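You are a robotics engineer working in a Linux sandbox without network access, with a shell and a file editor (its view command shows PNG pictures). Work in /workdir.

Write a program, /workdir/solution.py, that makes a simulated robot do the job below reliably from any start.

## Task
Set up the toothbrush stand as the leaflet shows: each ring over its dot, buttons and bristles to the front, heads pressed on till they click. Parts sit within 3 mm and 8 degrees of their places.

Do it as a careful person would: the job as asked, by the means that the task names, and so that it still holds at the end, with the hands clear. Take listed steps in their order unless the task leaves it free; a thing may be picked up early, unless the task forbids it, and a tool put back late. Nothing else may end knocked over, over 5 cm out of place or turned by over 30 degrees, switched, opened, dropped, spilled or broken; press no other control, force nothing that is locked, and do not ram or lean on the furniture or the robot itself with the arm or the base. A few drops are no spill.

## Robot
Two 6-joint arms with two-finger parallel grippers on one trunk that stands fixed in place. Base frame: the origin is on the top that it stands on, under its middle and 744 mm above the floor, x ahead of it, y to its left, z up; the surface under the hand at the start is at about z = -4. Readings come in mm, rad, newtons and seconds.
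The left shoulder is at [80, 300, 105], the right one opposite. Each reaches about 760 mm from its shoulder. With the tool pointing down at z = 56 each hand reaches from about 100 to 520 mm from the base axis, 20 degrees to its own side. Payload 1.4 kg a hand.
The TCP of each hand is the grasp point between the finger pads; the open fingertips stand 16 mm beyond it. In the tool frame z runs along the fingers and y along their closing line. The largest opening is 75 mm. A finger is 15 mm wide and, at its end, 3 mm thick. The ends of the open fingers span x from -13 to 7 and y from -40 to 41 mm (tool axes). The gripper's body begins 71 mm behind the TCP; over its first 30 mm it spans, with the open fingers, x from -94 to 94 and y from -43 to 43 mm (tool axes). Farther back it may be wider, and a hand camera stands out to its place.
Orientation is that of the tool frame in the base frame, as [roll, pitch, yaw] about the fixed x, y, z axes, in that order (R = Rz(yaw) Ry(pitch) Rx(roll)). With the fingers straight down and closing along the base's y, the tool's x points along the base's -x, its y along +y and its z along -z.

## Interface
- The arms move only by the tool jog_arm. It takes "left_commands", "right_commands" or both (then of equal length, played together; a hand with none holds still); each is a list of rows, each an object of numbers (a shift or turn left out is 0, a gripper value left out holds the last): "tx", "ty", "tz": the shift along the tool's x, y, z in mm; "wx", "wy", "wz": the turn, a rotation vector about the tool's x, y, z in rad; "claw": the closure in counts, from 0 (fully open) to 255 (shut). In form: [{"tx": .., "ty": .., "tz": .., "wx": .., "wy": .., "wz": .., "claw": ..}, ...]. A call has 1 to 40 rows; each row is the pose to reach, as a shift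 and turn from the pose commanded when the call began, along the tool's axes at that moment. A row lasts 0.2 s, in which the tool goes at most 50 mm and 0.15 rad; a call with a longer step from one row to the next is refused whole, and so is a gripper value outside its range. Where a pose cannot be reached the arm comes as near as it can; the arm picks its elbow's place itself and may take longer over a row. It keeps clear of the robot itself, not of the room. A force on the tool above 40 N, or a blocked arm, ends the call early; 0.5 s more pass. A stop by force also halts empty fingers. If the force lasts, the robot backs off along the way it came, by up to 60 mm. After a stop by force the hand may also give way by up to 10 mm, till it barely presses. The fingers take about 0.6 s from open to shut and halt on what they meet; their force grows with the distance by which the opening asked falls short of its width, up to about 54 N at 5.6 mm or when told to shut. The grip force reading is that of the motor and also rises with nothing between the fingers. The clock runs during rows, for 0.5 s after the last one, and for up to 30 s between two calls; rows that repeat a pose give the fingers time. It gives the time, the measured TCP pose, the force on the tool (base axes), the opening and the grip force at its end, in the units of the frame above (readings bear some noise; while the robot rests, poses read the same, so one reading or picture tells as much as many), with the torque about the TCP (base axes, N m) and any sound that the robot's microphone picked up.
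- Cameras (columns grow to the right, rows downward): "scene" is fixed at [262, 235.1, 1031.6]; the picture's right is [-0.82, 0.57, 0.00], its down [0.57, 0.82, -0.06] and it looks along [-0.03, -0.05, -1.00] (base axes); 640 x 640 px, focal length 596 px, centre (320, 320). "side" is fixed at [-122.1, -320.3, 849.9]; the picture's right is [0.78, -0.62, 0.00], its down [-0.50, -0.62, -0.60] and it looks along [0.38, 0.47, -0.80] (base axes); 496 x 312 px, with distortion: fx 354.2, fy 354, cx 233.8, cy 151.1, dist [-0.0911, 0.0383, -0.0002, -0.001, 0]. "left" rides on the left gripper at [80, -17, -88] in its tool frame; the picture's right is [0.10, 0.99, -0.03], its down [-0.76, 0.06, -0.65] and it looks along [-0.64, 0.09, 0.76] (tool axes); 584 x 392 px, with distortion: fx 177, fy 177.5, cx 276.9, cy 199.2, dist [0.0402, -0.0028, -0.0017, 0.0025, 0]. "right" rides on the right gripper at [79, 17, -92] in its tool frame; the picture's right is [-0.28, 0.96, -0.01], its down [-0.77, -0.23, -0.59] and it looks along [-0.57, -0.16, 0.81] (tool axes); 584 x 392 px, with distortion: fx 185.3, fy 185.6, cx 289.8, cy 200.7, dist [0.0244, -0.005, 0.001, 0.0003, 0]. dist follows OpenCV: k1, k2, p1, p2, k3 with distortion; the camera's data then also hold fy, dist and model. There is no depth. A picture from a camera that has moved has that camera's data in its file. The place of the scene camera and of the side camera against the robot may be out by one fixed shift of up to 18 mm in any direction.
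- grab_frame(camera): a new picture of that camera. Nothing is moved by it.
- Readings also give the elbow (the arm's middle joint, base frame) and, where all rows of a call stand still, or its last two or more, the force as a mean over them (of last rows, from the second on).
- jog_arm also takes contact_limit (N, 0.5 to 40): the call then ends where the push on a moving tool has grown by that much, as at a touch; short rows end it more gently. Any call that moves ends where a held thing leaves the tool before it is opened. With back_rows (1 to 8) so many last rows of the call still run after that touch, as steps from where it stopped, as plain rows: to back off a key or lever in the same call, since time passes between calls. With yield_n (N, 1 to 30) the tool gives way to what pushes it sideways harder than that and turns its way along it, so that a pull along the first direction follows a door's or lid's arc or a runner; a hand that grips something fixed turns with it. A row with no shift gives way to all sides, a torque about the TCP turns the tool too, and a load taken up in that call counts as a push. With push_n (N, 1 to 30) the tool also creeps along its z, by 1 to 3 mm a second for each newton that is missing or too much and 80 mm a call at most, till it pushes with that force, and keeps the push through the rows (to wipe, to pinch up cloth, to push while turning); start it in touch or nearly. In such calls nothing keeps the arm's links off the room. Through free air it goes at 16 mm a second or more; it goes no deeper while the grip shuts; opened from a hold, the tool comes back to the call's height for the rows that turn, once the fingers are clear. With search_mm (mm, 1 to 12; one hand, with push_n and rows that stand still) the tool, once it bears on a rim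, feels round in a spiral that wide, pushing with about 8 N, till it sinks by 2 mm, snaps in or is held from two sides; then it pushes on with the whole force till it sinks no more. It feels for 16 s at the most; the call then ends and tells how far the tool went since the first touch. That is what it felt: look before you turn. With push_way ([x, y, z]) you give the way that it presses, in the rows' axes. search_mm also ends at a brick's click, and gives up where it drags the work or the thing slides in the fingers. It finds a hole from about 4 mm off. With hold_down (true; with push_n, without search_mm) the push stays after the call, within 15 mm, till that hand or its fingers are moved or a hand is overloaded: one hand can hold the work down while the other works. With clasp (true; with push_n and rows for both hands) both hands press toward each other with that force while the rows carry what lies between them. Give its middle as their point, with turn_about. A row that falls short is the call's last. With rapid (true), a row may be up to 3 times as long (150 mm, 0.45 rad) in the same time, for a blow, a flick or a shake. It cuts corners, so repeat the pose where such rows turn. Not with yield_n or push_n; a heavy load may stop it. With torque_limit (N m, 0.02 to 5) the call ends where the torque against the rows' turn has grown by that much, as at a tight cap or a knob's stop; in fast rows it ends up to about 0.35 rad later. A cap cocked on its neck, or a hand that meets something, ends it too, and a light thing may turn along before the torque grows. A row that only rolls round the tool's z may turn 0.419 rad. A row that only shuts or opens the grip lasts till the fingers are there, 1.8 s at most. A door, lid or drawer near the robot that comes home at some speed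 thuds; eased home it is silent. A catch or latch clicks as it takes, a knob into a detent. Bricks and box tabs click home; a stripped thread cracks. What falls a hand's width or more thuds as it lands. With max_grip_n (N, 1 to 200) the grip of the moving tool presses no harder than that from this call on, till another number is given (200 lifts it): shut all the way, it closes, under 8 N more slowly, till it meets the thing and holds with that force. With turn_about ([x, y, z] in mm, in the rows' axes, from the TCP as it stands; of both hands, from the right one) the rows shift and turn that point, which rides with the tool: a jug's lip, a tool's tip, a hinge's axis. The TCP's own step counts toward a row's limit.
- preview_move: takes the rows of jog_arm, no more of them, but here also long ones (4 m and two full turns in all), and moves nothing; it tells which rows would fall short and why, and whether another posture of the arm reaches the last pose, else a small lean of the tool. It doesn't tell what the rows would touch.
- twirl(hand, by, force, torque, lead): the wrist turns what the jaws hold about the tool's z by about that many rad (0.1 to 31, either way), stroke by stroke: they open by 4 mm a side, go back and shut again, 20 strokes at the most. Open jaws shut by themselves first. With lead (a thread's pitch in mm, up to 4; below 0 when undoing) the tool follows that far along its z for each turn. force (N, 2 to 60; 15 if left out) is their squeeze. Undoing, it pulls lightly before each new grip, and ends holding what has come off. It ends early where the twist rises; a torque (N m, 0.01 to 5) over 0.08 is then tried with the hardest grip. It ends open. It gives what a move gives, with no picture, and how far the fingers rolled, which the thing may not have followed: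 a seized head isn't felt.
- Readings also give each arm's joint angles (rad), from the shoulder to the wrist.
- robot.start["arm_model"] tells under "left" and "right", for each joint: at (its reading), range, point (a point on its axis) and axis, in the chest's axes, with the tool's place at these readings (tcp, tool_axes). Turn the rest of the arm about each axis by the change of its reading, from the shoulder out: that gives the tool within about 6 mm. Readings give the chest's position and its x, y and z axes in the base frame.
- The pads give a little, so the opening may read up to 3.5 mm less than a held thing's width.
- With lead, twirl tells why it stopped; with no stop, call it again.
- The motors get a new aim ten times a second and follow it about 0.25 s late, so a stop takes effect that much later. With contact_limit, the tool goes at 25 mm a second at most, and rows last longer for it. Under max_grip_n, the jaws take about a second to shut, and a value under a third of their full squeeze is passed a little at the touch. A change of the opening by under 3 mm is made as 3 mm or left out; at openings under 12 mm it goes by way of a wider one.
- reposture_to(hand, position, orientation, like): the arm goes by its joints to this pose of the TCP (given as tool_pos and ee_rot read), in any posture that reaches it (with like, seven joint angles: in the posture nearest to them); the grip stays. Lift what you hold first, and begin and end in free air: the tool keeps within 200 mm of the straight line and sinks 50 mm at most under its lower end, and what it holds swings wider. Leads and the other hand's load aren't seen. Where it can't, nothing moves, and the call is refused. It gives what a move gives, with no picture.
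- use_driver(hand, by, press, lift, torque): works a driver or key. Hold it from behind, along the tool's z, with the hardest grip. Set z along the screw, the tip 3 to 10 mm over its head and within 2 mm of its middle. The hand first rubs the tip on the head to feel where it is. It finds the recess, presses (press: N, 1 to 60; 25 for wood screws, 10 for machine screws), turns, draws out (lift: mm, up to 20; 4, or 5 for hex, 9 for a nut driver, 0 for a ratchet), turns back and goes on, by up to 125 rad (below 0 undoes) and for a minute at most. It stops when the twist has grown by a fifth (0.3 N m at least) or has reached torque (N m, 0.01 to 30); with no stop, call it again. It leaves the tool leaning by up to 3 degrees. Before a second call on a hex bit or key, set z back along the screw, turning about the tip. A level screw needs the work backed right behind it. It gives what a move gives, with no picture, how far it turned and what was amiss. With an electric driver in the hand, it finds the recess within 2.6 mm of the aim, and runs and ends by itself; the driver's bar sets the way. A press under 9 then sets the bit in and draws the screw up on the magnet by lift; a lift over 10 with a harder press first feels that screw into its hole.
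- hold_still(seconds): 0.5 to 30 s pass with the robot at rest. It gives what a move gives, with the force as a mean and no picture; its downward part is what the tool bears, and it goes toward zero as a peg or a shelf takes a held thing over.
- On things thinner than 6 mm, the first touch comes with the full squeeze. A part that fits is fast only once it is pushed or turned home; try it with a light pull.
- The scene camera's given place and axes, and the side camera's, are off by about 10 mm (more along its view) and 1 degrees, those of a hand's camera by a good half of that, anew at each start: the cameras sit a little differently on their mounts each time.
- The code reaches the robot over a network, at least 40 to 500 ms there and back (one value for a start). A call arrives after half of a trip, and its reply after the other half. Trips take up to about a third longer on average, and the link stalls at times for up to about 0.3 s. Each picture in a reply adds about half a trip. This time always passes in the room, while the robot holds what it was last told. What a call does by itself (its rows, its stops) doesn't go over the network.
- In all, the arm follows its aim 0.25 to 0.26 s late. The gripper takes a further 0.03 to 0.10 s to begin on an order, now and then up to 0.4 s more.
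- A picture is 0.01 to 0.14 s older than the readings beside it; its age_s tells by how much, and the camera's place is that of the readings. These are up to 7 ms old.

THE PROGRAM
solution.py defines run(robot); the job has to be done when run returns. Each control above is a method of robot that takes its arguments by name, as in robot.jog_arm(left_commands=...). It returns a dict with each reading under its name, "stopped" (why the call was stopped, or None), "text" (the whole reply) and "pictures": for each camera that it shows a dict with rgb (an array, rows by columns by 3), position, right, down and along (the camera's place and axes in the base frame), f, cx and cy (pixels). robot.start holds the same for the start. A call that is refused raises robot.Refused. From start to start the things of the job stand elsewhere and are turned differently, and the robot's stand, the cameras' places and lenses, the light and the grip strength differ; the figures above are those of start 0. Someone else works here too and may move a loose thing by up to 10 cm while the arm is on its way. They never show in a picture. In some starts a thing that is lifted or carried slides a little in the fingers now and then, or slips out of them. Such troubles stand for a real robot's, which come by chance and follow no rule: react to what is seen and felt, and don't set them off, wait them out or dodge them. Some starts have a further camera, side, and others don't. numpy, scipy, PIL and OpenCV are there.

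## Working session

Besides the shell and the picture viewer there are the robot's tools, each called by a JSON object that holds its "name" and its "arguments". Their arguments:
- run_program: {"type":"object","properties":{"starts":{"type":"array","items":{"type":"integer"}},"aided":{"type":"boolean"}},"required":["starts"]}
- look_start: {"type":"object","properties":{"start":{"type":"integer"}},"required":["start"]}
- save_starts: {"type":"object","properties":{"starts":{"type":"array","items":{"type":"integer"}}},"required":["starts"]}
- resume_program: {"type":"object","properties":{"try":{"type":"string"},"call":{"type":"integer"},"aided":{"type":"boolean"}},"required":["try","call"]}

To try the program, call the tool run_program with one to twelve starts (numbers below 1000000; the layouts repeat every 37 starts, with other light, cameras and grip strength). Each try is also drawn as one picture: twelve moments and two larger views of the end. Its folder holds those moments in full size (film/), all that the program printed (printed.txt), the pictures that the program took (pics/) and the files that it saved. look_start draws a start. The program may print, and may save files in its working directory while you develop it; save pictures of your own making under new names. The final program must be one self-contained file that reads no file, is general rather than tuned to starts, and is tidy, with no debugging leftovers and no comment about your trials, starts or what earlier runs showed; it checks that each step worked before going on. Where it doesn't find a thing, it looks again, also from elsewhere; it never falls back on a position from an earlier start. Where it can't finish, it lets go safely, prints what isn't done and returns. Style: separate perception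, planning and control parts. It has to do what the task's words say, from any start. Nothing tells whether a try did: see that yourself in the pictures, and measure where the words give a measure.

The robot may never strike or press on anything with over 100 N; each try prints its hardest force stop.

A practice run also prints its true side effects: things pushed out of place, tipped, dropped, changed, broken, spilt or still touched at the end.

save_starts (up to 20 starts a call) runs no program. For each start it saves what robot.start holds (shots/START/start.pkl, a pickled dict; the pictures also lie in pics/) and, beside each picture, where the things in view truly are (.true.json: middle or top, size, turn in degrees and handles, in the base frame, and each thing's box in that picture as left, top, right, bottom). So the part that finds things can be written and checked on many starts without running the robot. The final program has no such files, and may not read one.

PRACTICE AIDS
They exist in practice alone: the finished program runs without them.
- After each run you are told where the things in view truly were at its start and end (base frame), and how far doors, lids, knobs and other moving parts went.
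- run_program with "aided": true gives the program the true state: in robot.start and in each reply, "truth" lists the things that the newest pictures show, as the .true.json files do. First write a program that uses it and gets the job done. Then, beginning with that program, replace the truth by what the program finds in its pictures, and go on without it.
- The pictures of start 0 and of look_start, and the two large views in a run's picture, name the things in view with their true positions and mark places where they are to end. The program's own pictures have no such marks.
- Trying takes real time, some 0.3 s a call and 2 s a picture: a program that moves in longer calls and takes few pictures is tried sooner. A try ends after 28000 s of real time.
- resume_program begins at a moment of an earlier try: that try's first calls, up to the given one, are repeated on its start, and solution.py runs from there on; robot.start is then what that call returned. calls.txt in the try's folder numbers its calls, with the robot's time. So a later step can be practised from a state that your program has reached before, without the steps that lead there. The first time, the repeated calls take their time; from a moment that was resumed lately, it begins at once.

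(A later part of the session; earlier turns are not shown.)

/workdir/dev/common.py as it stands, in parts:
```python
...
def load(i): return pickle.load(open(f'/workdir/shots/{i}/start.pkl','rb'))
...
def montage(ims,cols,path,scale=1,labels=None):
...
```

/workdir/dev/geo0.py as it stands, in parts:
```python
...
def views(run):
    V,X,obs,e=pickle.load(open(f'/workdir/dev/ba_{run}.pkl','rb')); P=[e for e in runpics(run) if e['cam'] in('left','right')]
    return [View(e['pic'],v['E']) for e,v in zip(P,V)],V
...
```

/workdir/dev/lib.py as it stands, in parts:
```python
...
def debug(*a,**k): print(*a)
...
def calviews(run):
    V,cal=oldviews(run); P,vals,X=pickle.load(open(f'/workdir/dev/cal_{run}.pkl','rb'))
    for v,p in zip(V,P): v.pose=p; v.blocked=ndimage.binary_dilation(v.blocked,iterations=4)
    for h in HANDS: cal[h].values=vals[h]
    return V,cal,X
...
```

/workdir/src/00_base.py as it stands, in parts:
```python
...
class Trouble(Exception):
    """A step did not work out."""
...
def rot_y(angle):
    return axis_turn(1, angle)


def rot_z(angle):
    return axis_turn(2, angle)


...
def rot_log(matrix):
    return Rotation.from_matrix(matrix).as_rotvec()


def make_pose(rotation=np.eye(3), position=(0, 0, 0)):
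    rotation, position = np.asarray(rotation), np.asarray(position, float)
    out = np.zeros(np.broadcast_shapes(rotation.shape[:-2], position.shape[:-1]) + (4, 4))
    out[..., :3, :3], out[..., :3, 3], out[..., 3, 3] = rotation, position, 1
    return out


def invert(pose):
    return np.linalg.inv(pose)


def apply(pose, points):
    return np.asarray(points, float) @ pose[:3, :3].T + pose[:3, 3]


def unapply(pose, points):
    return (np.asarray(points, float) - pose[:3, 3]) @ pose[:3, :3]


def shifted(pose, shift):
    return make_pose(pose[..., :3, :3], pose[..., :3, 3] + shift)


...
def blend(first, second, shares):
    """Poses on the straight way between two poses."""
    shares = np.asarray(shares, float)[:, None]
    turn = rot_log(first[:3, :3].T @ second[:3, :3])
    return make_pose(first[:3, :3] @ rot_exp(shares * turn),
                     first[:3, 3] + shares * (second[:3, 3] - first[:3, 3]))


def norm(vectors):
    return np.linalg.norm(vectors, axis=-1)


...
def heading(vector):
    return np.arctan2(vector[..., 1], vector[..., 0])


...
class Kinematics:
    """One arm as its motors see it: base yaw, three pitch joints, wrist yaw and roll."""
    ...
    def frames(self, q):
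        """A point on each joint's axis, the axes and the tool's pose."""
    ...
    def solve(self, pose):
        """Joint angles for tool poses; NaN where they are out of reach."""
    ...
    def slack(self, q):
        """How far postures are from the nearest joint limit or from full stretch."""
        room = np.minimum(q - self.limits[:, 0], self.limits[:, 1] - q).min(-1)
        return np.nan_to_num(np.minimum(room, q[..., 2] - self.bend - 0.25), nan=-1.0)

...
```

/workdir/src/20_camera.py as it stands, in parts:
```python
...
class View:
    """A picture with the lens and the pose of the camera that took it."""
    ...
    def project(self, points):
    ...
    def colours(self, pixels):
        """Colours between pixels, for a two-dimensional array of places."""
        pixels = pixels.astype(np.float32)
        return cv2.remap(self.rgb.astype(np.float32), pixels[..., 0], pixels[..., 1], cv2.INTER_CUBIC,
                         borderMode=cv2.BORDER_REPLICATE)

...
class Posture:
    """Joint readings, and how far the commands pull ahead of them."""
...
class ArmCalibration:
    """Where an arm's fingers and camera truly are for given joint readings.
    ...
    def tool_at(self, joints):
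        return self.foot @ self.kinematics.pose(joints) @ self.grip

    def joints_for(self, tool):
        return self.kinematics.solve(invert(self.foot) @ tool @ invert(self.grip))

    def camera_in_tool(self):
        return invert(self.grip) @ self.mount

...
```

View /workdir/pics/a.png

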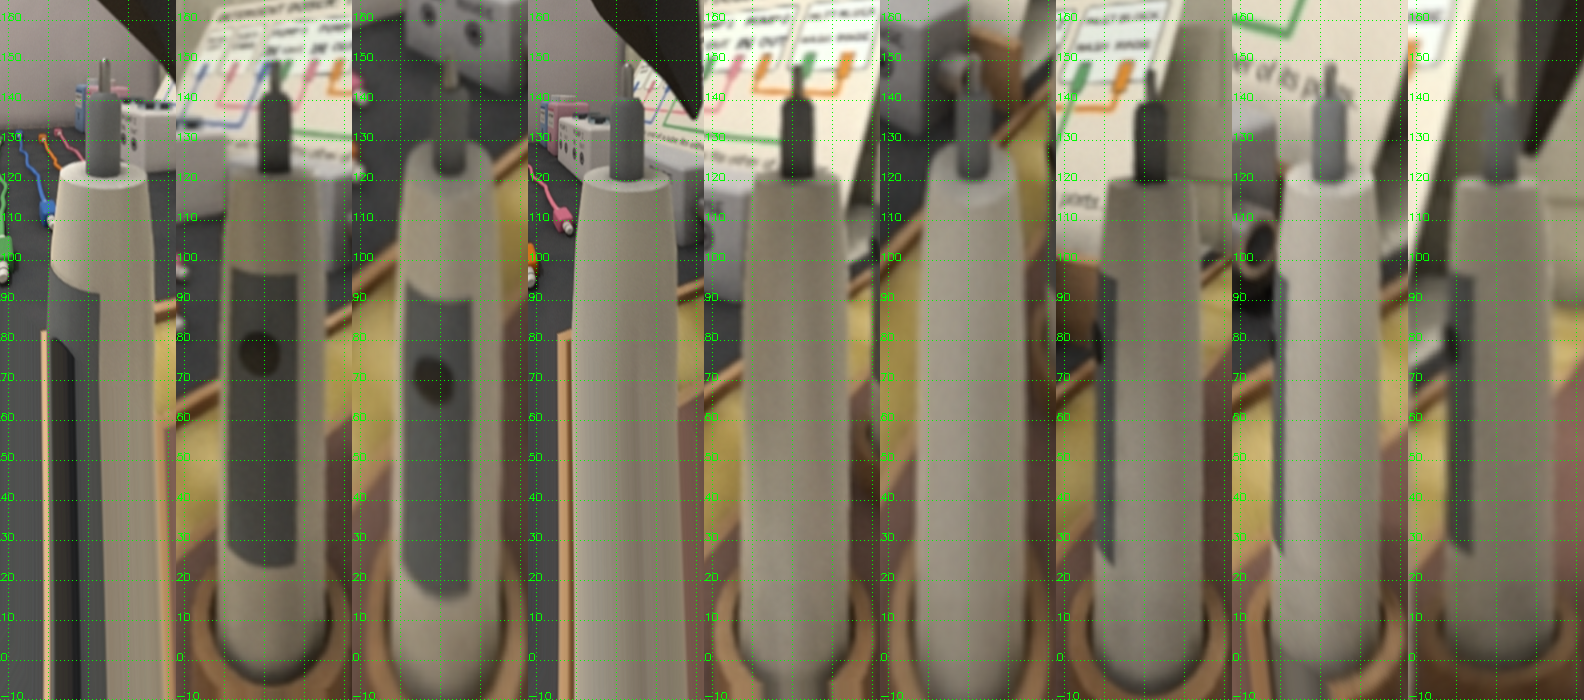

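View /workdir/pics/b.png

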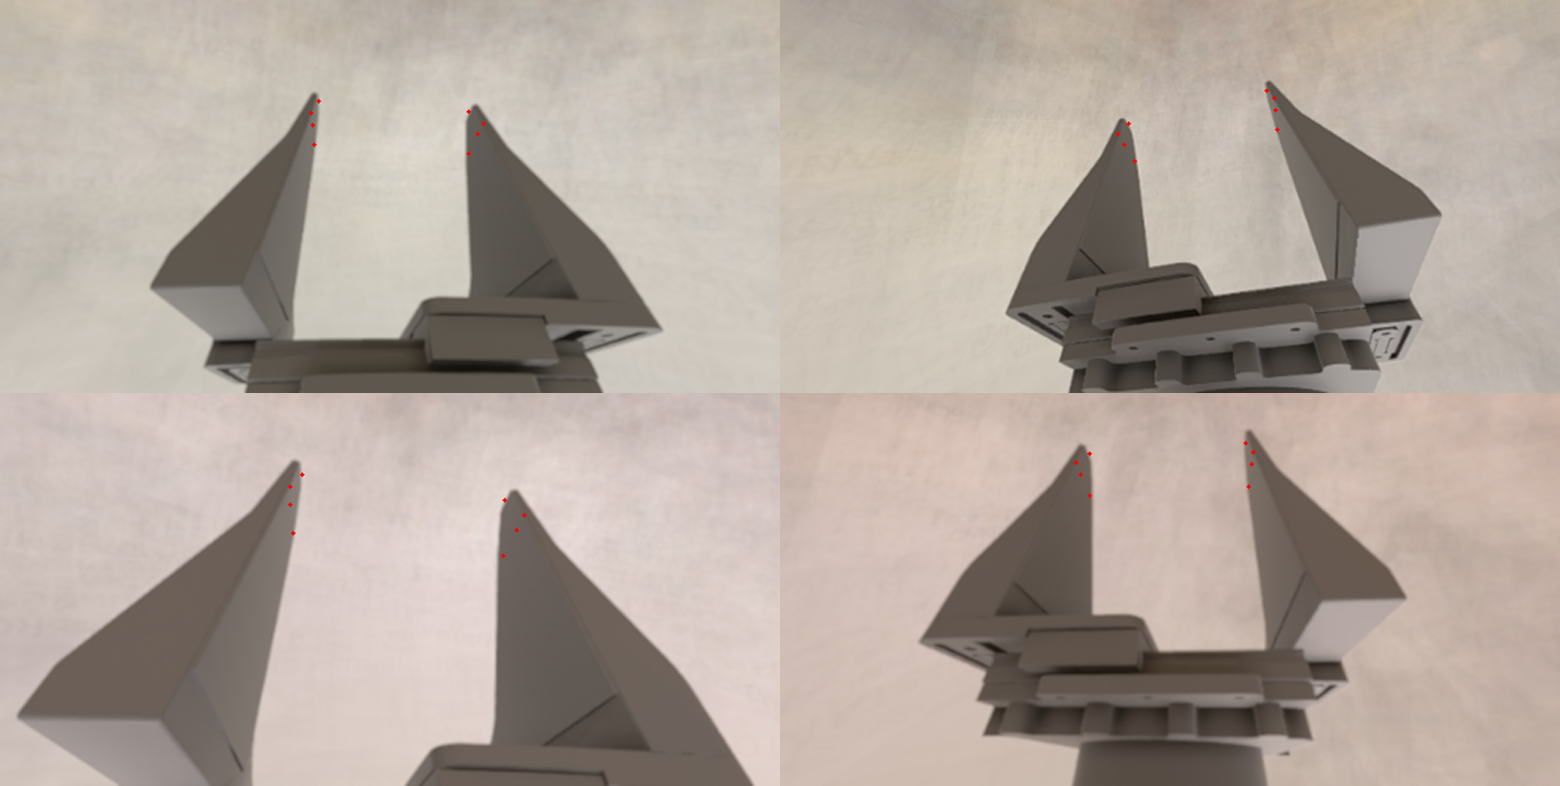

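```bash
cd /workdir; cat > src/50_arm.py <<'E'


# ======================================================================================
# Control: one arm
# ======================================================================================

class Arm:
    """Moves one soft arm. Tool poses that go in and out are true ones, not those of the motors."""

    ROWS_PER_CALL = 40
    STIFFNESS = np.array([80.0, 80.0, 80.0, 10.0, 10.0, 10.0])

    def __init__(self, robot, hand):
        self.robot, self.hand = robot, hand
        self.kinematics = Kinematics(robot.start, hand)
        self.reading = robot.start
        self.command = self.joints
        picture = robot.start["pictures"].get(hand) or self.picture()
        self.calibration = ArmCalibration(self.kinematics, invert(self.read_pose) @ View(hand, picture).pose)
        self.drag = 1e-3 * np.array([[6, 8, 11, 11, 7, 7], [-6, -10, -10, -15, -7, -7]])
        self.heard = []

    @property
    def read_pose(self):
        rotation = Rotation.from_euler("xyz", self.reading[self.hand + "_ee_rot"]).as_matrix()
        return make_pose(rotation, self.reading[self.hand + "_tool_pos"])

    @property
    def joints(self):
        return self.kinematics.solve(self.read_pose)

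    @property
    def posture(self):
        return Posture(self.joints, self.command - self.joints)

    @property
    def true_joints(self):
        return self.calibration.true_joints(self.posture)

    @property
    def tool(self):
        return self.calibration.tool_at(self.true_joints)

    @property
    def opening(self):
        return self.reading[self.hand + "_gripper_width"]

    @property
    def force(self):
        return np.array(self.reading.get(self.hand + "_mean force", self.reading[self.hand + "_wrist_force"]))

    def picture(self):
        return self.robot.grab_frame(camera=self.hand)["pictures"][self.hand]

    def look(self):
        view = View(self.hand, self.picture())
        joints = self.kinematics.solve(view.pose @ invert(self.calibration.stated_mount))
        view.posture = Posture(joints, self.command - joints)
        view.tool = self.calibration.tool_at(self.calibration.true_joints(view.posture))
        view.pose = view.tool @ self.calibration.camera_in_tool()
        view.opening = self.opening
        view.blocked = ndimage.binary_dilation(view.rgb.mean(2) < 0)
        view.blocked[200:] = True
        return view

    def note(self, reply):
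        self.reading = reply
        if reply.get("stopped"):
            debug("STOPPED", reply["stopped"])
            self.command = self.joints

    def rest(self, seconds=0.5):
        self.note(self.robot.hold_still(seconds=seconds))

    def anchor(self):
        """Makes the commanded pose known again, by asking for the present pose outright."""
        pose = self.read_pose
        reply = self.robot.reposture_to(hand=self.hand, position=pose[:3, 3].tolist(),
                                        orientation=self.reading[self.hand + "_ee_rot"],
                                        like=self.reading[self.hand + "_joint angles"])
        self.command = self.kinematics.solve(pose)
        self.note(reply)

    def play(self, commands, opening=None, **options):
        """Sends motor postures, one a row. Returns whether they all ran."""
        for first in range(0, len(commands), self.ROWS_PER_CALL):
            batch = np.array(commands[first:first + self.ROWS_PER_CALL])
            steps = invert(self.kinematics.pose(self.command)) @ self.kinematics.pose(batch)
            rows = [dict(zip(("tx", "ty", "tz", "wx", "wy", "wz"), row))
                    for row in np.hstack([steps[:, :3, 3], rot_log(steps[:, :3, :3])]).tolist()]
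            if opening is not None:
                for row in rows:
                    row["claw"] = float(np.clip((76 - opening) / 0.3, 0, 255))
            self.command = batch[-1]
            self.note(self.robot.jog_arm(**{self.hand + "_commands": rows}, **options))
            if self.reading.get("stopped"):
                return False
        return True

    def rows_between(self, first, last, stride):
        """Postures from one to another, so spaced that the tool goes one stride in each row."""
        poses = self.kinematics.pose(np.linspace(first, last, 9))
        steps = invert(poses[:-1]) @ poses[1:]
        length = 8 * np.maximum(norm(steps[:, :3, 3]), 330 * norm(rot_log(steps[:, :3, :3]))).max()
        return list(np.linspace(first, last, int(length / stride) + 2)[1:])

    def command_for(self, target, motion):
        """The motor command that brings the true joints to a target against their friction."""
        share = np.clip(0.5 + motion / 0.003, 0, 1)
        pull = share * self.drag[0] + (1 - share) * self.drag[1]
        return 2 * target - self.calibration.true_joints(Posture(target, pull)) + pull

    def follow(self, waypoints, stride=35.0, dwell=3):
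        """Moves through true joint postures, and learns the joints' friction from where it ends."""
        here, command, rows = self.true_joints, self.command, []
        for target in waypoints:
            motion, here = target - here, target
            rows += self.rows_between(command, self.command_for(target, motion), stride)
            command = rows[-1]
        if not self.play(rows + [command] * dwell):
            raise Trouble(f"the {self.hand} arm was stopped: {self.reading['stopped']}")
        pull = self.command - self.joints
        for side, moved in enumerate((motion > 0.004, motion < -0.004)):
            sound = moved & (abs(pull - self.drag[side]) < 0.02) & (dwell >= 3)
            self.drag[side] += 0.4 * sound * (pull - self.drag[side])

    def settle(self, tool, point=(0, 0, 0), tolerance=0.7, tries=5):
        """Nudges the tool until a point that rides with it is where the tool pose asks."""
        for _ in range(tries):
            miss = norm(apply(self.tool, point) - apply(tool, point))
            debug("   settle", apply(self.tool, point) - apply(tool, point), (self.true_joints - self.calibration.joints_for(tool)) * 1e3)
            if miss < tolerance and norm(rot_log(self.tool[:3, :3].T @ tool[:3, :3])) < 0.012:
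                return
            self.follow([self.calibration.joints_for(tool)])

    def glide(self, tool, stride=12.0, dwell=3):
        """Moves the tool along a straight line."""
        here = self.tool
        length = max(norm(tool[:3, 3] - here[:3, 3]), 150 * norm(rot_log(here[:3, :3].T @ tool[:3, :3])))
        waypoints = self.calibration.joints_for(blend(here, tool, np.linspace(0, 1, int(length / 12) + 2)[1:]))
        if self.kinematics.slack(waypoints).min() < 0:
            raise Trouble(f"a straight move is out of the {self.hand} arm's reach")
        self.follow(waypoints, stride, dwell)

    def set_opening(self, opening, **options):
        self.play([self.command] * 3, opening, **options)
E
cat >> dev/lib.py <<'E'
def tool_rot(az,pitch,roll=0.): return rot_z(az)@rot_y(np.pi-pitch)@rot_z(roll)
def tpose(A,p,pitch,daz=0,roll=0,az=None):
    p=np.array(p,float); return make_pose(tool_rot(heading(p-A.kinematics.base)+daz if az is None else az,pitch,roll),p)
def jgo(A,T,**k):
    q=A.calibration.joints_for(T); assert A.kinematics.slack(q)>0.02,(q,T[:3,3]); A.follow([q],**k)
def devarms(robot,run):
    vals=pickle.load(open(f'/workdir/dev/cal_{run}.pkl','rb'))[1]; AA=[Arm(robot,h) for h in HANDS]
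    for A in AA:
        A.calibration.values=vals[A.hand]; p=A.tool[:3,3]
        jgo(A,tpose(A,p+[-5,0,60],0.3),dwell=0); jgo(A,tpose(A,p+[-40,0,140],0.6)); A.anchor()
    return AA
E
cat > solution.py <<'E'
import sys; sys.path.insert(0,'/workdir/dev')
from lib import *
def run(robot):
    L,R=devarms(robot,'005_start0'); V=[]
    # gripper seen from the side by the right camera
    jgo(R,tpose(R,[300,-60,300],0.7,az=np.radians(80)))
    for az,op,pitch,p in[(0,75,0.6,[370,110,215]),(0,10,0.6,[370,110,215]),(0,30,0.6,[340,60,200]),(-1.45,30,0.5,[320,90,190]),(-1.45,75,0.5,[320,90,190]),(-1.45,0,0.5,[320,90,190])]:
        T=tpose(L,p,pitch,az=az); jgo(L,T); L.settle(T); L.set_opening(op); v=R.look(); v.other=(L.tool,L.opening,L.true_joints); V.append(v); V.append(L.look())
    pickle.dump(V,open('views.pkl','wb'))
    jgo(L,tpose(L,[300,250,250],0.6))
    R.set_opening(0); data=[]
    for pitch in(0.5,):
        T=tpose(R,[340,-110,35],pitch,az=0.9); jgo(R,shifted(T,[0,0,130])); R.glide(T); R.settle(T)
        q=R.command.copy()
        for dz in list(range(4,50,4))+[30,20,10,0]:
            R.play([R.kinematics.solve(shifted(R.kinematics.pose(q),[0,0,-dz]))]*4)
            P,A,F=R.kinematics.frames(R.joints); tq=np.array(R.reading['right_ft_torque']); tau=-(np.cross(A,F[:3,3]-P)@R.force/1000+A@tq)
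            print(dz,R.tool[:3,3],R.force,tq,'lag',R.posture.pull*1e3,'tau',tau)
        R.glide(shifted(T,[0,0,130]))
    print(R.drag*1e3,L.drag*1e3)
E
```

```text
(no output)
```

{"name": "run_program", "arguments": {"starts": [0], "aided": true}}

```text
start 0: the program ran to its end; ended at 127 s after 84 calls; force stops 0; side effects: none; picture: runs/006_start0/film.png
truly, at the start (base frame, mm): toothbrush handle middle [272.0, 417.0, 82.0], turned -67.0 degrees; pink ring middle [331.0, 289.0, 10.0], turned 130.0 degrees; brush cover middle [227.0, -256.0, 19.0], turned -1.0 degrees; toothbrush handle middle [347.0, 407.0, 82.0], turned 136.0 degrees; teal ring middle [409.0, 319.0, 10.0], turned 122.0 degrees; brush cover middle [120.0, 17.0, 10.0], turned 54.0 degrees; toothbrush handle middle [421.0, 398.0, 82.0], turned -140.0 degrees; yellow ring middle [255.0, 346.0, 10.0], turned 53.0 degrees; brush cover middle [430.0, -11.0, 19.0], turned -177.0 degrees; mint rinsing cup middle [422.0, 142.0, 44.0], turned -120.0 degrees; mint rinsing cup middle [438.0, -122.0, 44.0], turned -122.0 degrees; brush head middle [211.0, -206.0, 42.0], turned -93.0 degrees; brush head middle [265.0, -234.0, 42.0], turned -170.0 degrees; brush head middle [355.0, -205.0, 42.0], turned -164.0 degrees; blue pyjama shorts middle [254.0, -452.0, 29.0], its own corners (two of the hem, then the upper outer ends) [[238.0, -498.0, -3.0], [356.0, -507.0, -3.0], [383.0, -401.0, 1.0], [238.0, -356.0, -1.0]], the middle of its top edge [333.0, -440.0, -3.0], 19% lying open; toothbrush work board middle [446.0, 77.0, 8.0], turned -97.0 degrees
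truly, at the end (base frame, mm): toothbrush handle middle [272.0, 417.0, 82.0], turned -67.0 degrees; pink ring middle [331.0, 290.0, 10.0], turned 130.0 degrees; brush cover middle [227.0, -256.0, 19.0], turned -1.0 degrees; toothbrush handle middle [347.0, 407.0, 82.0], turned 136.0 degrees; teal ring middle [409.0, 319.0, 10.0], turned 122.0 degrees; brush cover middle [120.0, 17.0, 10.0], turned 54.0 degrees; toothbrush handle middle [421.0, 398.0, 82.0], turned -140.0 degrees; yellow ring middle [256.0, 346.0, 10.0], turned 53.0 degrees; brush cover middle [430.0, -11.0, 19.0], turned -177.0 degrees; mint rinsing cup middle [422.0, 142.0, 44.0], turned -120.0 degrees; mint rinsing cup middle [438.0, -122.0, 44.0], turned -122.0 degrees; brush head middle [211.0, -206.0, 42.0], turned -93.0 degrees; brush head middle [265.0, -234.0, 42.0], turned -170.0 degrees; brush head middle [355.0, -205.0, 42.0], turned -164.0 degrees; toothbrush stand middle [277.0, 99.0, 25.0], turned -97.0 degrees; toothbrush work board middle [446.0, 77.0, 8.0], turned -97.0 degrees
8 ] [ 0.01  0.01 -0.01] lag [-3.17 -1.02  2.38 -8.59 -4.47 -3.78] tau [ 0.09  0.31  0.51  0.24 -0.02  0.01]
12 [ 343.17 -108.04   32.36] [0.61 0.19 0.53] [-0.03  0.06 -0.03] lag [ -2.75   4.38   9.02 -12.32  -3.67  -3.2 ] tau [ 0.09  0.15  0.3   0.12 -0.03 -0.02]
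16 [ 343.76 -107.66   30.84] [0.15 0.07 0.6 ] [-0.04  0.04  0.01] lag [ -2.7   11.47   9.91 -12.92  -3.35  -2.8 ] tau [-0.    0.15  0.19  0.03 -0.    0.01]
20 [ 343.89 -107.75   27.44] [-0.27  0.17  1.05] [-0.07 -0.01  0.01] lag [ -2.12  13.86   9.4  -12.95  -2.44  -2.66] tau [-0.11  0.3   0.25  0.03  0.01  0.02]
24 [ 344.07 -107.57   23.43] [-0.31  0.09  0.81] [-0.01  0.04 -0.03] lag [ -1.94  14.5    8.07 -10.35  -1.73  -2.86] tau [-0.06  0.21  0.14 -0.02  0.05 -0.05]
28 [ 342.98 -108.     19.14] [-0.32 -0.25  0.47] [-0.03  0.03 -0.05] lag [ -2.7   17.15   4.73 -11.48  -2.73  -3.16] tau [ 0.06  0.08 -0.04 -0.09 -0.03 -0.05]
32 [ 343.61 -107.64   18.34] [-1.16 -0.86  3.64] [-0.02  0.01 -0.01] lag [ -2.21  22.28  12.95 -23.12  -1.36  -2.22] tau [ 0.03  1.04  0.61 -0.04  0.02 -0.02]
36 [ 343.48 -107.61   18.14] [-2.57 -2.06  8.96] [-0.06  0.07  0.02] lag [ -2.39  30.66  21.22 -39.74  -1.45  -2.38] tau [ 0.07  2.53  1.54 -0.08  0.06 -0.02]
40 [ 343.45 -107.46   17.94] [-3.99 -3.15 13.18] [-0.1   0.07  0.01] lag [ -2.68  38.82  29.8  -56.44  -1.6   -2.63] tau [ 0.11  3.72  2.2  -0.15  0.06 -0.03]
44 [ 343.2  -107.51   17.53] [-5.4  -4.52 16.32] [-0.09  0.14  0.01] lag [ -3.21  50.3   32.75 -67.28  -2.85  -3.75] tau [ 0.23  4.51  2.46 -0.36  0.08 -0.06]
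48 [ 343.26 -107.61   17.23] [-7.   -5.22 19.39] [-0.07  0.12 -0.01] lag [ -2.21  62.13  35.23 -76.92  -0.8   -3.8 ] tau [ 0.14  5.38  2.84 -0.44  0.17 -0.11]
30 [ 343.18 -108.06   18.04] [-2.09 -1.53  7.88] [-0.01  0.04  0.01] lag [-2.21 26.16 -4.34  0.21 -2.4  -4.08] tau [ 0.02  2.28  1.51  0.06  0.09 -0.03]
20 [ 342.53 -108.91   18.59] [-0.71 -0.23 -0.27] [-0.01 -0.04 -0.02] lag [ -0.86   6.8  -23.6   31.75  -0.26  -2.47] tau [-0.05 -0.12 -0.3  -0.16 -0.   -0.02]
10 [ 339.15 -110.85   22.27] [-0.44  0.05 -0.95] [0.   0.01 0.01] lag [ -1.38 -10.54 -20.3   15.02  -1.02  -2.46] tau [-0.11 -0.34 -0.42 -0.16  0.05 -0.01]
0 [ 338.9  -111.42   31.29] [ 0.25  0.15 -1.38] [ 0.02 -0.01 -0.01] lag [ -0.67 -10.21 -23.84  16.03  -0.82  -2.32] tau [ 0.02 -0.4  -0.31 -0.02 -0.01 -0.01]
[[  6.23  11.82  11.59  13.6    6.98   6.41]
 [ -6.95 -11.09 -19.32 -15.18  -9.46  -7.33]] [[  7.99  13.42  14.96  13.37  15.35  12.9 ]
 [ -5.35 -11.66 -15.56 -14.12 -10.6  -10.58]]
```

```bash
cd /workdir; head -34 runs/006_start0/printed.txt; cd dev; cat > t4.py <<'E'
from lib import *
V=pickle.load(open('../runs/006_start0/views.pkl','rb')); ims=[]
for v in V[::2]:
    T,op,q=v.other; e=unapply(T,v.eye); 
    if abs(e[1])>abs(e[0]):
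        x,z=np.meshgrid(np.arange(110,-120,-.45),np.arange(-180,30,.45)); P=np.stack([x,x*0+np.sign(e[1])*op/2,z],-1)
    else:
        x,z=np.meshgrid(np.arange(110,-120,-.45),np.arange(-180,30,.45)); P=np.stack([np.clip(z,-70,0)*0.6,x,z],-1)
    im=(255*(np.clip(v.colours(v.project(apply(T,P))),0,255)/255)**.55).astype(np.uint8)
    g=((abs((x+10)%20-10)<.23)&(np.arange(len(x))[:,None]%4==0))|((abs((z+10)%20-10)<.23)&(np.arange(x.shape[1])%4==0)); im[g]=(0,255,0); im[g&((abs(x)<1)|(abs(z)<1))]=(255,0,0); ims.append(im); print(e)
montage(ims,3,'a.png')
E
python t4.py
```

```text
   settle [-3.02 -2.6  -1.14] [-9.15 -3.84  7.79 -2.04  4.08  2.73]
   settle [-1.46 -0.16 -0.97] [-2.63 -4.75  8.82 -3.25  0.56  1.4 ]
   settle [-0.55 -0.05  0.63] [-0.43 -4.25  2.97 -2.21  1.59  1.29]
   settle [-0.49  0.12  0.63] [-0.3  -3.85  2.43 -1.26  0.3  -1.24]
   settle [-0.17 -1.    0.25] [-2.87 -0.62  0.57 -2.17 -1.19 -1.7 ]
   settle [-0.42 -1.12  0.31] [-3.64 -2.39  2.69 -4.   -0.96  0.31]
   settle [1.1  0.76 0.8 ] [ 2.5  -1.11 -0.43 -2.8  -1.88  1.29]
   settle [0.02 0.32 0.31] [-0.2  -2.02  1.78 -1.56 -2.06  0.08]
   settle [-0.72 -0.8   0.09] [ 0.46 -1.89  1.26 -2.    8.2   3.22]
   settle [-0.33  1.19  0.62] [ 1.81  1.66 -6.01  9.41  0.85  1.18]
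   settle [-0.08  0.47  0.73] [ 2.12  1.6  -5.93  6.36  3.51  1.77]
   settle [ 0.99 -0.13  0.84] [ 0.92  2.58 -5.62  1.4  -1.7   0.55]
   settle [ 0.91  0.75 -0.56] [ 2.64  1.04  1.08 -1.54 -0.91  1.94]
   settle [ 1.05  0.16 -3.53] [-1.22 10.95 -0.49 -0.07 -8.14 -7.81]
   settle [ 0.44  0.35 -2.69] [-1.15  5.69  2.65 -1.32 -6.4  -4.86]
   settle [ 0.34  0.36 -1.65] [-0.79  3.24  1.76 -0.73 -4.89 -2.09]
   settle [ 1.94 -1.36  1.67] [-1.78  3.8  -9.73 -0.7  -2.27  5.11]
   settle [ 1.36 -1.33  1.61] [-1.65  2.83 -8.41 -0.7  -1.12 -0.02]
   settle [ 0.38 -0.72 -0.03] [ 0.48  3.5  -3.41  0.83  3.44  0.8 ]
   settle [-0.56  1.92 -3.27] [ 1.98  0.62 10.08 -0.3  -3.49  2.43]
   settle [ 0.8  -1.37  1.85] [-0.1   0.22 -5.73 -1.86  4.02 -0.27]
   settle [-0.86  1.39 -1.67] [ 1.71  1.73  2.91  5.11 -0.46  1.55]
   settle [ 0.32  0.04 -1.08] [-0.42  0.41  3.63 -3.67 -2.21 -0.58]
   settle [-0.39  0.13 -0.59] [-1.01  0.5   1.16  0.83 -1.52 -0.51]
   settle [-0.12  0.37 -0.68] [-0.7   0.97  0.8   1.17 -2.77  0.7 ]
   settle [-0.54 -0.51 -0.81] [-0.91  1.31  1.64 -0.31  2.49 -0.24]
   settle [-0.15 -0.23 -0.65] [-0.96  0.87  1.39 -1.07 -0.56 -1.63]
   settle [ 0.76 -0.44  2.07] [-0.15  1.   -8.64  3.6   0.    3.21]
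   settle [-1.24  1.76 -1.11] [ 5.74  3.58  0.32 -1.69 -0.19  4.77]
   settle [-0.71 -0.68 -1.83] [ 0.4   3.26  2.72 -0.71  1.95 -0.14]
   settle [-0.59 -0.63 -1.64] [ 0.57  3.54  1.55  0.32  2.42 -0.1 ]
   settle [-1.08 -0.05 -1.37] [ 0.54  2.8   1.45  1.05 -2.2  -0.49]
   settle [-0.42 -0.1  -1.16] [ 0.43  3.13  0.57 -0.04  0.16  0.42]
4 [ 341.66 -108.92   34.3 ] [0.83 0.94 0.24] [-0.02  0.02  0.  ] lag [-2.48 -8.44  2.57 -6.24 -2.51 -2.32] tau [-0.11  0.13  0.44  0.27  0.05  0.  ]
[  32.07 -298.34 -151.45]
[  32.5  -298.21 -151.9 ]
[  -1.41 -248.32 -149.02]
[-299.82  -94.83   11.11]
[-299.57  -94.34   12.56]
[-300.79  -94.83   10.73]
```

View /workdir/pics/a.png

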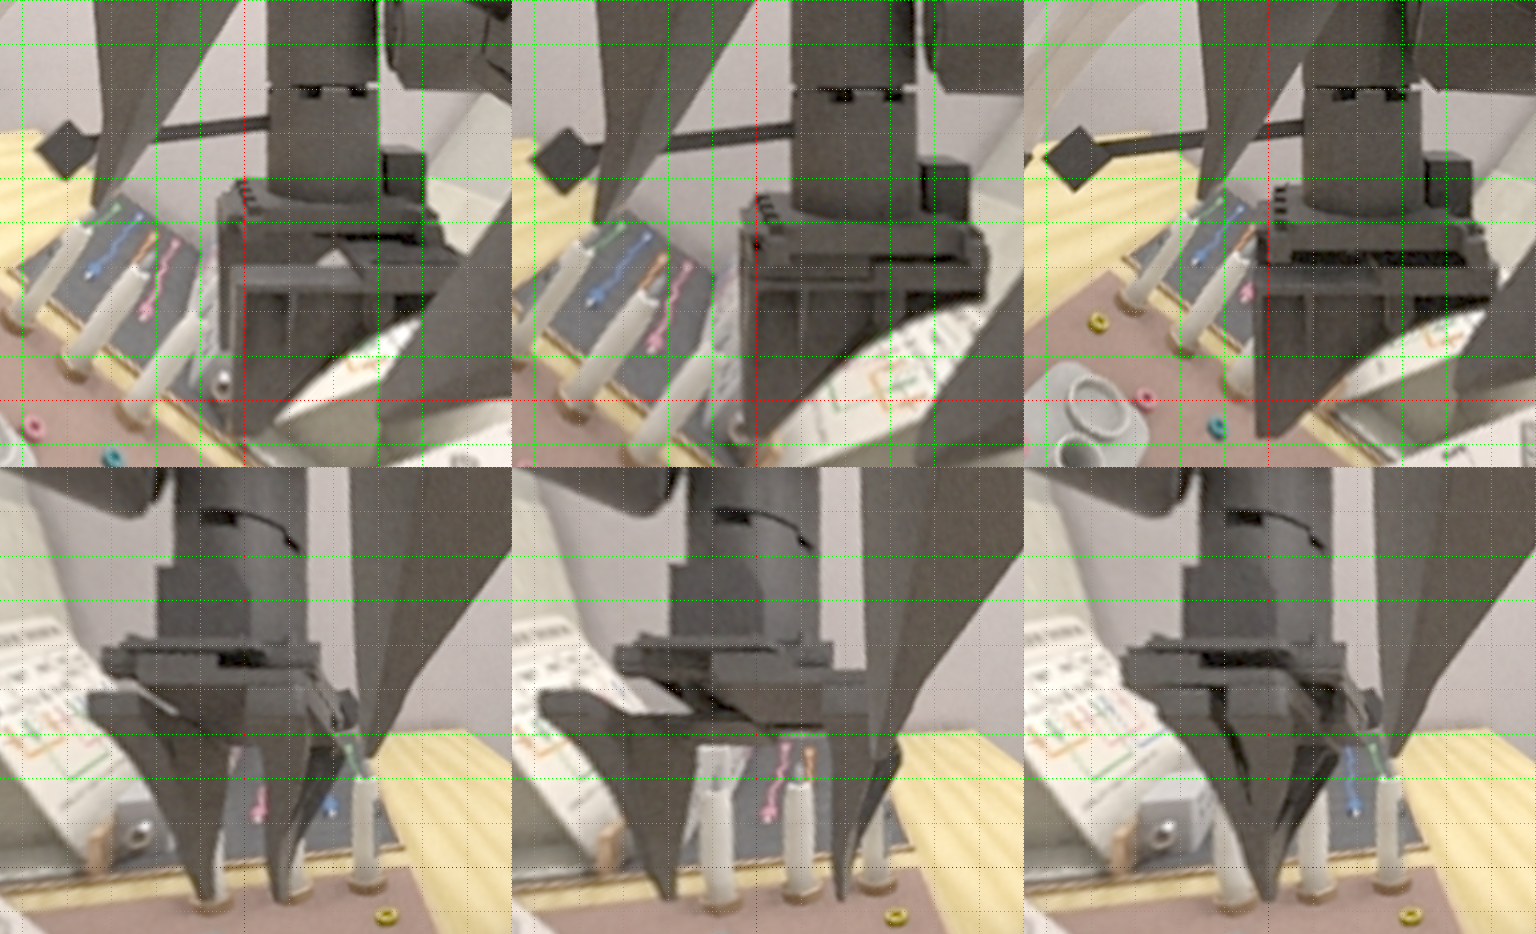

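```bash
cd /workdir
cat >> dev/lib.py <<'E'
def tr(A,name,near):
    c=[t for t in A.reading['truth'] if t['name'].endswith(name)]
    t=min(c,key=lambda t:norm(np.array(t['centre'])-near)); return t
def trs(A,name,near):
    try: t=tr(A,name,near); return f"{name} {t['centre']} yaw {t['yaw']} tilt {t['tilt']} z {t['foot_top_z']}"
    except Exception: return name+' ?'
def extra(A): return {k:v for k,v in A.reading.items() if not k.startswith(('left_','right_','chest')) and k not in('text','t','truth','pictures','stopped')}
E
cat > solution.py <<'E'
import sys; sys.path.insert(0,'/workdir/dev')
import lib; from lib import *
lib.debug=lambda *a:None
def run(robot):
    L,R=devarms(robot,'005_start0'); V=[]
    S=make_pose(rot_z(np.radians(-97.3)),[277.6,99.2,5]); sock=apply(S,[0,14,0])
    def snap(tag,both=True):
        for A,B in((L,R),(R,L)):
            v=A.look(); v.tag=tag; v.other=(B.tool,B.opening,B.true_joints); v.truth=A.reading['truth']; V.append(v)
        pickle.dump(V,open('views.pkl','wb'))
    def pick(A,name,T,op,up=70,grip=200):
        A.set_opening(op); jgo(A,shifted(T,[0,0,up])); A.glide(T); A.settle(T,tolerance=1); snap(name+' pre'); print(trs(A,name,T[:3,3]))
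        A.set_opening(0,max_grip_n=grip); A.rest(); print('grip',A.opening,A.reading[A.hand+'_gripper_force'],A.force,trs(A,name,T[:3,3]))
        A.glide(shifted(T,[0,0,up])); print('lifted',A.tool[:3,3],A.opening,A.force,trs(A,name,A.tool[:3,3]),extra(A)); snap(name+' lifted')
    def put(A,name,T,depth,op,fmax=6,step=3):
        jgo(A,shifted(T,[0,0,25])); A.glide(T); A.settle(T); snap(name+' over'); print('over',A.tool[:3,3]-T[:3,3],trs(A,name,A.tool[:3,3])); f0=A.force
        for dz in np.arange(step,depth,step):
            A.follow([A.calibration.joints_for(shifted(T,[0,0,-dz]))],dwell=2); print('  ',dz,A.tool[:3,3]-T[:3,3],A.force-f0,trs(A,name,A.tool[:3,3]),extra(A))
            if (A.force-f0)[2]>fmax or extra(A): break
        snap(name+' in'); A.follow([A.true_joints]); A.set_opening(op); print('open',trs(A,name,A.tool[:3,3]),extra(A)); p=A.tool[:3,3]; A.glide(shifted(T,[0,0,45])); print('done',trs(A,name,p)); snap(name+' done')
    jgo(R,tpose(R,[280,-20,200],0.5,az=np.radians(80)))
    # handle: front is at -157, wanted 172.7
    az=0.3; pick(L,'handle',tpose(L,[272,417,5+100],0.5,az=az),45)
    jgo(L,tpose(L,[290,260,230],0.5)); T=tpose(L,[*sock[:2],45+8+100],0.5,az=az-np.radians(30.3)); put(L,'handle',T,50,42)
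    jgo(L,tpose(L,[300,260,230],0.5))
    T=tpose(L,[331,289,5+4],0.4,az=0); off=T[:3,:3]@[0,0,12]; pick(L,'pink ring',shifted(T,-off+[0,0,1]),40,grip=15)
    jgo(L,tpose(L,[300,260,220],0.4)); T=tpose(L,[*sock[:2],185],0.4,az=-0.3); put(L,'pink ring',shifted(T,-T[:3,:3]@[0,0,12]),46,34)
    jgo(L,tpose(L,[200,190,250],0.6,az=np.radians(-50)))
    # head: front at 100, wanted 172.7
    jgo(R,tpose(R,[280,-200,220],0.5)); az=0.; pick(R,'head',tpose(R,[265,-234,5+30],0.55,az=az),38,up=90)
    jgo(R,tpose(R,[280,-150,240],0.55)); put(R,'head',tpose(R,[*sock[:2],181+30],0.55,az=az+np.radians(72.7)),85,38,fmax=30)
    jgo(R,tpose(R,[330,-80,260],0.6)); T=tpose(R,[430,-11,5+24],0.6,az=0.9); pick(R,'cover',T,42,up=100,grip=10)
    jgo(R,tpose(R,[330,-80,270],0.6)); put(R,'cover',tpose(R,[*sock[:2],235+24],0.6,az=1.0),45,38)
    jgo(R,tpose(R,[330,-120,270],0.6)); pick(R,'cup',tpose(R,[438,-122,5+62],0.4,az=0.6),75,up=60,grip=15)
    put(R,'cup',tpose(R,[*apply(S,[126,0,0])[:2],36+62],0.4,az=1.3),30,70)
    jgo(R,tpose(R,[230,-40,270],0.6)); snap('end')
E
```

```text
(no output)
```

{"name": "run_program", "arguments": {"starts": [0], "aided": true}}

```text
start 0: the program crashed; ended at 137 s after 97 calls; force stops 0; side effects: none; picture: runs/007_start0/film.png
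truly, at the start (base frame, mm): toothbrush handle middle [272.0, 417.0, 82.0], turned -67.0 degrees; pink ring middle [331.0, 289.0, 10.0], turned 130.0 degrees; brush cover middle [227.0, -256.0, 19.0], turned -1.0 degrees; toothbrush handle middle [347.0, 407.0, 82.0], turned 136.0 degrees; teal ring middle [409.0, 319.0, 10.0], turned 122.0 degrees; brush cover middle [120.0, 17.0, 10.0], turned 54.0 degrees; toothbrush handle middle [421.0, 398.0, 82.0], turned -140.0 degrees; yellow ring middle [255.0, 346.0, 10.0], turned 53.0 degrees; brush cover middle [430.0, -11.0, 19.0], turned -177.0 degrees; mint rinsing cup middle [422.0, 142.0, 44.0], turned -120.0 degrees; mint rinsing cup middle [438.0, -122.0, 44.0], turned -122.0 degrees; brush head middle [211.0, -206.0, 42.0], turned -93.0 degrees; brush head middle [265.0, -234.0, 42.0], turned -170.0 degrees; brush head middle [355.0, -205.0, 42.0], turned -164.0 degrees; blue pyjama shorts middle [254.0, -452.0, 29.0], its own corners (two of the hem, then the upper outer ends) [[238.0, -498.0, -3.0], [356.0, -507.0, -3.0], [383.0, -401.0, 1.0], [238.0, -356.0, -1.0]], the middle of its top edge [333.0, -440.0, -3.0], 19% lying open; toothbrush work board middle [446.0, 77.0, 8.0], turned -97.0 degrees
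truly, at the end (base frame, mm): toothbrush handle middle [289.0, 97.0, 100.0], turned -103.0 degrees; pink ring middle [289.0, 97.0, 152.0], turned 122.0 degrees; brush cover middle [227.0, -256.0, 19.0], turned -1.0 degrees; toothbrush handle middle [347.0, 407.0, 82.0], turned 136.0 degrees; teal ring middle [409.0, 319.0, 10.0], turned 122.0 degrees; brush cover middle [120.0, 17.0, 10.0], turned 54.0 degrees; toothbrush handle middle [421.0, 398.0, 82.0], turned -140.0 degrees; yellow ring middle [255.0, 346.0, 10.0], turned 53.0 degrees; brush cover middle [430.0, -11.0, 19.0], turned -177.0 degrees; mint rinsing cup middle [422.0, 142.0, 44.0], turned -120.0 degrees; mint rinsing cup middle [438.0, -122.0, 44.0], turned -122.0 degrees; brush head middle [211.0, -206.0, 42.0], turned -93.0 degrees; brush head middle [287.0, 99.0, 204.0], turned -97.0 degrees; brush head middle [355.0, -205.0, 42.0], turned -164.0 degrees; toothbrush stand middle [277.0, 99.0, 25.0], turned -97.0 degrees; toothbrush work board middle [446.0, 77.0, 8.0], turned -97.0 degrees
26] 20.7 [-0.1   0.3  -0.93] pink ring [329.0, 289.0, 79.0] yaw 130.0 tilt 0 z [75.0, 84.0] {"left joints allow a turn about the tool's z of": [2.269, -2.094]}
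over [ 0.15 -0.04  0.32] pink ring [288.0, 97.0, 185.0] yaw 112.0 tilt 0 z [180.0, 189.0]
   3 [ 0.62 -0.55 -3.16] [0.61 0.07 1.18] pink ring [288.0, 96.0, 181.0] yaw 112.0 tilt 0 z [176.0, 186.0] {"left joints allow a turn about the tool's z of": [0.175, -1.571]}
open pink ring [289.0, 97.0, 152.0] yaw 122.0 tilt 0 z [148.0, 157.0] {"left joints allow a turn about the tool's z of": [0.0, -1.571]}
done pink ring [289.0, 97.0, 152.0] yaw 122.0 tilt 0 z [148.0, 157.0]
head [265.0, -234.0, 42.0] yaw -170.0 tilt 0 z [5.0, 79.0]
grip 13.3 53.8 [-0.28 -0.24  1.73] head [265.0, -235.0, 42.0] yaw -170.0 tilt 1 z [5.0, 79.0]
lifted [ 266.48 -235.    122.39] 13.3 [-0.58  0.05 -0.64] head [265.0, -234.0, 130.0] yaw -170.0 tilt 1 z [93.0, 167.0] {"right joints allow a turn about the tool's z of": [1.745, -2.618]}
over [0.03 0.13 0.39] head [287.0, 99.0, 220.0] yaw -97.0 tilt 1 z [183.0, 257.0]
   3 [ 0.91 -0.31 -3.32] [2.04 2.97 2.43] head [287.0, 99.0, 216.0] yaw -97.0 tilt 1 z [179.0, 253.0] {"right joints allow a turn about the tool's z of": [2.269, -1.745]}
open head [287.0, 99.0, 204.0] yaw -97.0 tilt 1 z [166.0, 241.0] {"right joints allow a turn about the tool's z of": [2.269, -1.745]}
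Traceback (most recent call last):
  File "solution.py", line 31, in run
    jgo(R,tpose(R,[280,-150,240],0.55)); put(R,'head',tpose(R,[*sock[:2],181+30],0.55,az=az+np.radians(72.7)),85,38,fmax=30)
                                         ~~~^^^^^^^^^^^^^^^^^^^^^^^^^^^^^^^^^^^^^^^^^^^^^^^^^^^^^^^^^^^^^^^^^^^^^^^^^^^^^^^^
  File "solution.py", line 20, in put
    snap(name+' in'); A.follow([A.true_joints]); A.set_opening(op); print('open',trs(A,name,A.tool[:3,3]),extra(A)); p=A.tool[:3,3]; A.glide(shifted(T,[0,0,45])); print('done',trs(A,name,p)); snap(name+' done')
                                                                                                                                     ~~~~~~~^^^^^^^^^^^^^^^^^^^^^
  File "/workdir/src/50_arm.py", line 142, in glide
    raise Trouble(f"a straight move is out of the {self.hand} arm's reach")
lib.Trouble: a straight move is out of the right arm's reach
```

```bash
cd /workdir; head -72 $(ls -d runs/* | tail -1)/printed.txt | sed 's/\.0\b//g; s/  */ /g'
```

```text
handle [272, 417, 82] yaw -67 tilt 0 z [5, 159]
grip 22.4 54.2 [ 0.07 -0.62 0.55] handle [272, 418, 82] yaw -67 tilt 1 z [5, 159]
lifted [270.65 415.34 170.29] 22.4 [-0.89 0.12 -1.85] handle [269, 416, 147] yaw -67 tilt 2 z [70, 225] {"left joints allow a turn about the tool's z of": [1.92, -2.443]}
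over [-0.32 0.42 -1.85] handle [290, 96, 128] yaw -97 tilt 1 z [51, 205]
 3 [-0.09 -0.33 -3.21] [ 0.44 -0.7 1.78] handle [290, 96, 127] yaw -97 tilt 0 z [50, 204] {"left joints allow a turn about the tool's z of": [0.175, -1.571]}
open handle [288, 97, 100] yaw -103 tilt 1 z [23, 177] {"left joints allow a turn about the tool's z of": [0.175, -1.571]}
done handle [289, 97, 100] yaw -103 tilt 0 z [23, 177]
pink ring [331, 289, 10] yaw 130 tilt 0 z [5, 14]
grip 20.7 13.6 [-1.36 -0.06 0.07] pink ring [331, 289, 10] yaw 130 tilt 0 z [5, 14]
lifted [326.34 288.78 90.26] 20.7 [-0.1 0.3 -0.93] pink ring [329, 289, 79] yaw 130 tilt 0 z [75, 84] {"left joints allow a turn about the tool's z of": [2.269, -2.094]}
over [ 0.15 -0.04 0.32] pink ring [288, 97, 185] yaw 112 tilt 0 z [180, 189]
 3 [ 0.62 -0.55 -3.16] [0.61 0.07 1.18] pink ring [288, 96, 181] yaw 112 tilt 0 z [176, 186] {"left joints allow a turn about the tool's z of": [0.175, -1.571]}
open pink ring [289, 97, 152] yaw 122 tilt 0 z [148, 157] {"left joints allow a turn about the tool's z of": [0, -1.571]}
done pink ring [289, 97, 152] yaw 122 tilt 0 z [148, 157]
head [265, -234, 42] yaw -170 tilt 0 z [5, 79]
grip 13.3 53.8 [-0.28 -0.24 1.73] head [265, -235, 42] yaw -170 tilt 1 z [5, 79]
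lifted [ 266.48 -235. 122.39] 13.3 [-0.58 0.05 -0.64] head [265, -234, 130] yaw -170 tilt 1 z [93, 167] {"right joints allow a turn about the tool's z of": [1.745, -2.618]}
over [0.03 0.13 0.39] head [287, 99, 220] yaw -97 tilt 1 z [183, 257]
 3 [ 0.91 -0.31 -3.32] [2.04 2.97 2.43] head [287, 99, 216] yaw -97 tilt 1 z [179, 253] {"right joints allow a turn about the tool's z of": [2.269, -1.745]}
open head [287, 99, 204] yaw -97 tilt 1 z [166, 241] {"right joints allow a turn about the tool's z of": [2.269, -1.745]}
Traceback (most recent call last):
 File "solution.py", line 31, in run
 jgo(R,tpose(R,[280,-150,240],0.55)); put(R,'head',tpose(R,[*sock[:2],181+30],0.55,az=az+np.radians(72.7)),85,38,fmax=30)
 ~~~^^^^^^^^^^^^^^^^^^^^^^^^^^^^^^^^^^^^^^^^^^^^^^^^^^^^^^^^^^^^^^^^^^^^^^^^^^^^^^^^
 File "solution.py", line 20, in put
 snap(name+' in'); A.follow([A.true_joints]); A.set_opening(op); print('open',trs(A,name,A.tool[:3,3]),extra(A)); p=A.tool[:3,3]; A.glide(shifted(T,[0,0,45])); print('done',trs(A,name,p)); snap(name+' done')
 ~~~~~~~^^^^^^^^^^^^^^^^^^^^^
 File "/workdir/src/50_arm.py", line 142, in glide
 raise Trouble(f"a straight move is out of the {self.hand} arm's reach")
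lib.Trouble: a straight move is out of the right arm's reach
```

```bash
cd /workdir; sed -i "s/not k.startswith(('left_','right_','chest'))/not k.startswith(('left_','right_','chest','left joints','right joints'))/" dev/lib.py
sed -i "s/5+30\],0.55/5+30],0.7/; s/181+30\],0.55/181+30],0.7/; s/A.glide(shifted(T,\[0,0,45\]))/A.glide(shifted(T,[0,0,35]))/; s/24\],0.6/24],0.7/g" solution.py
```

```text
(no output)
```

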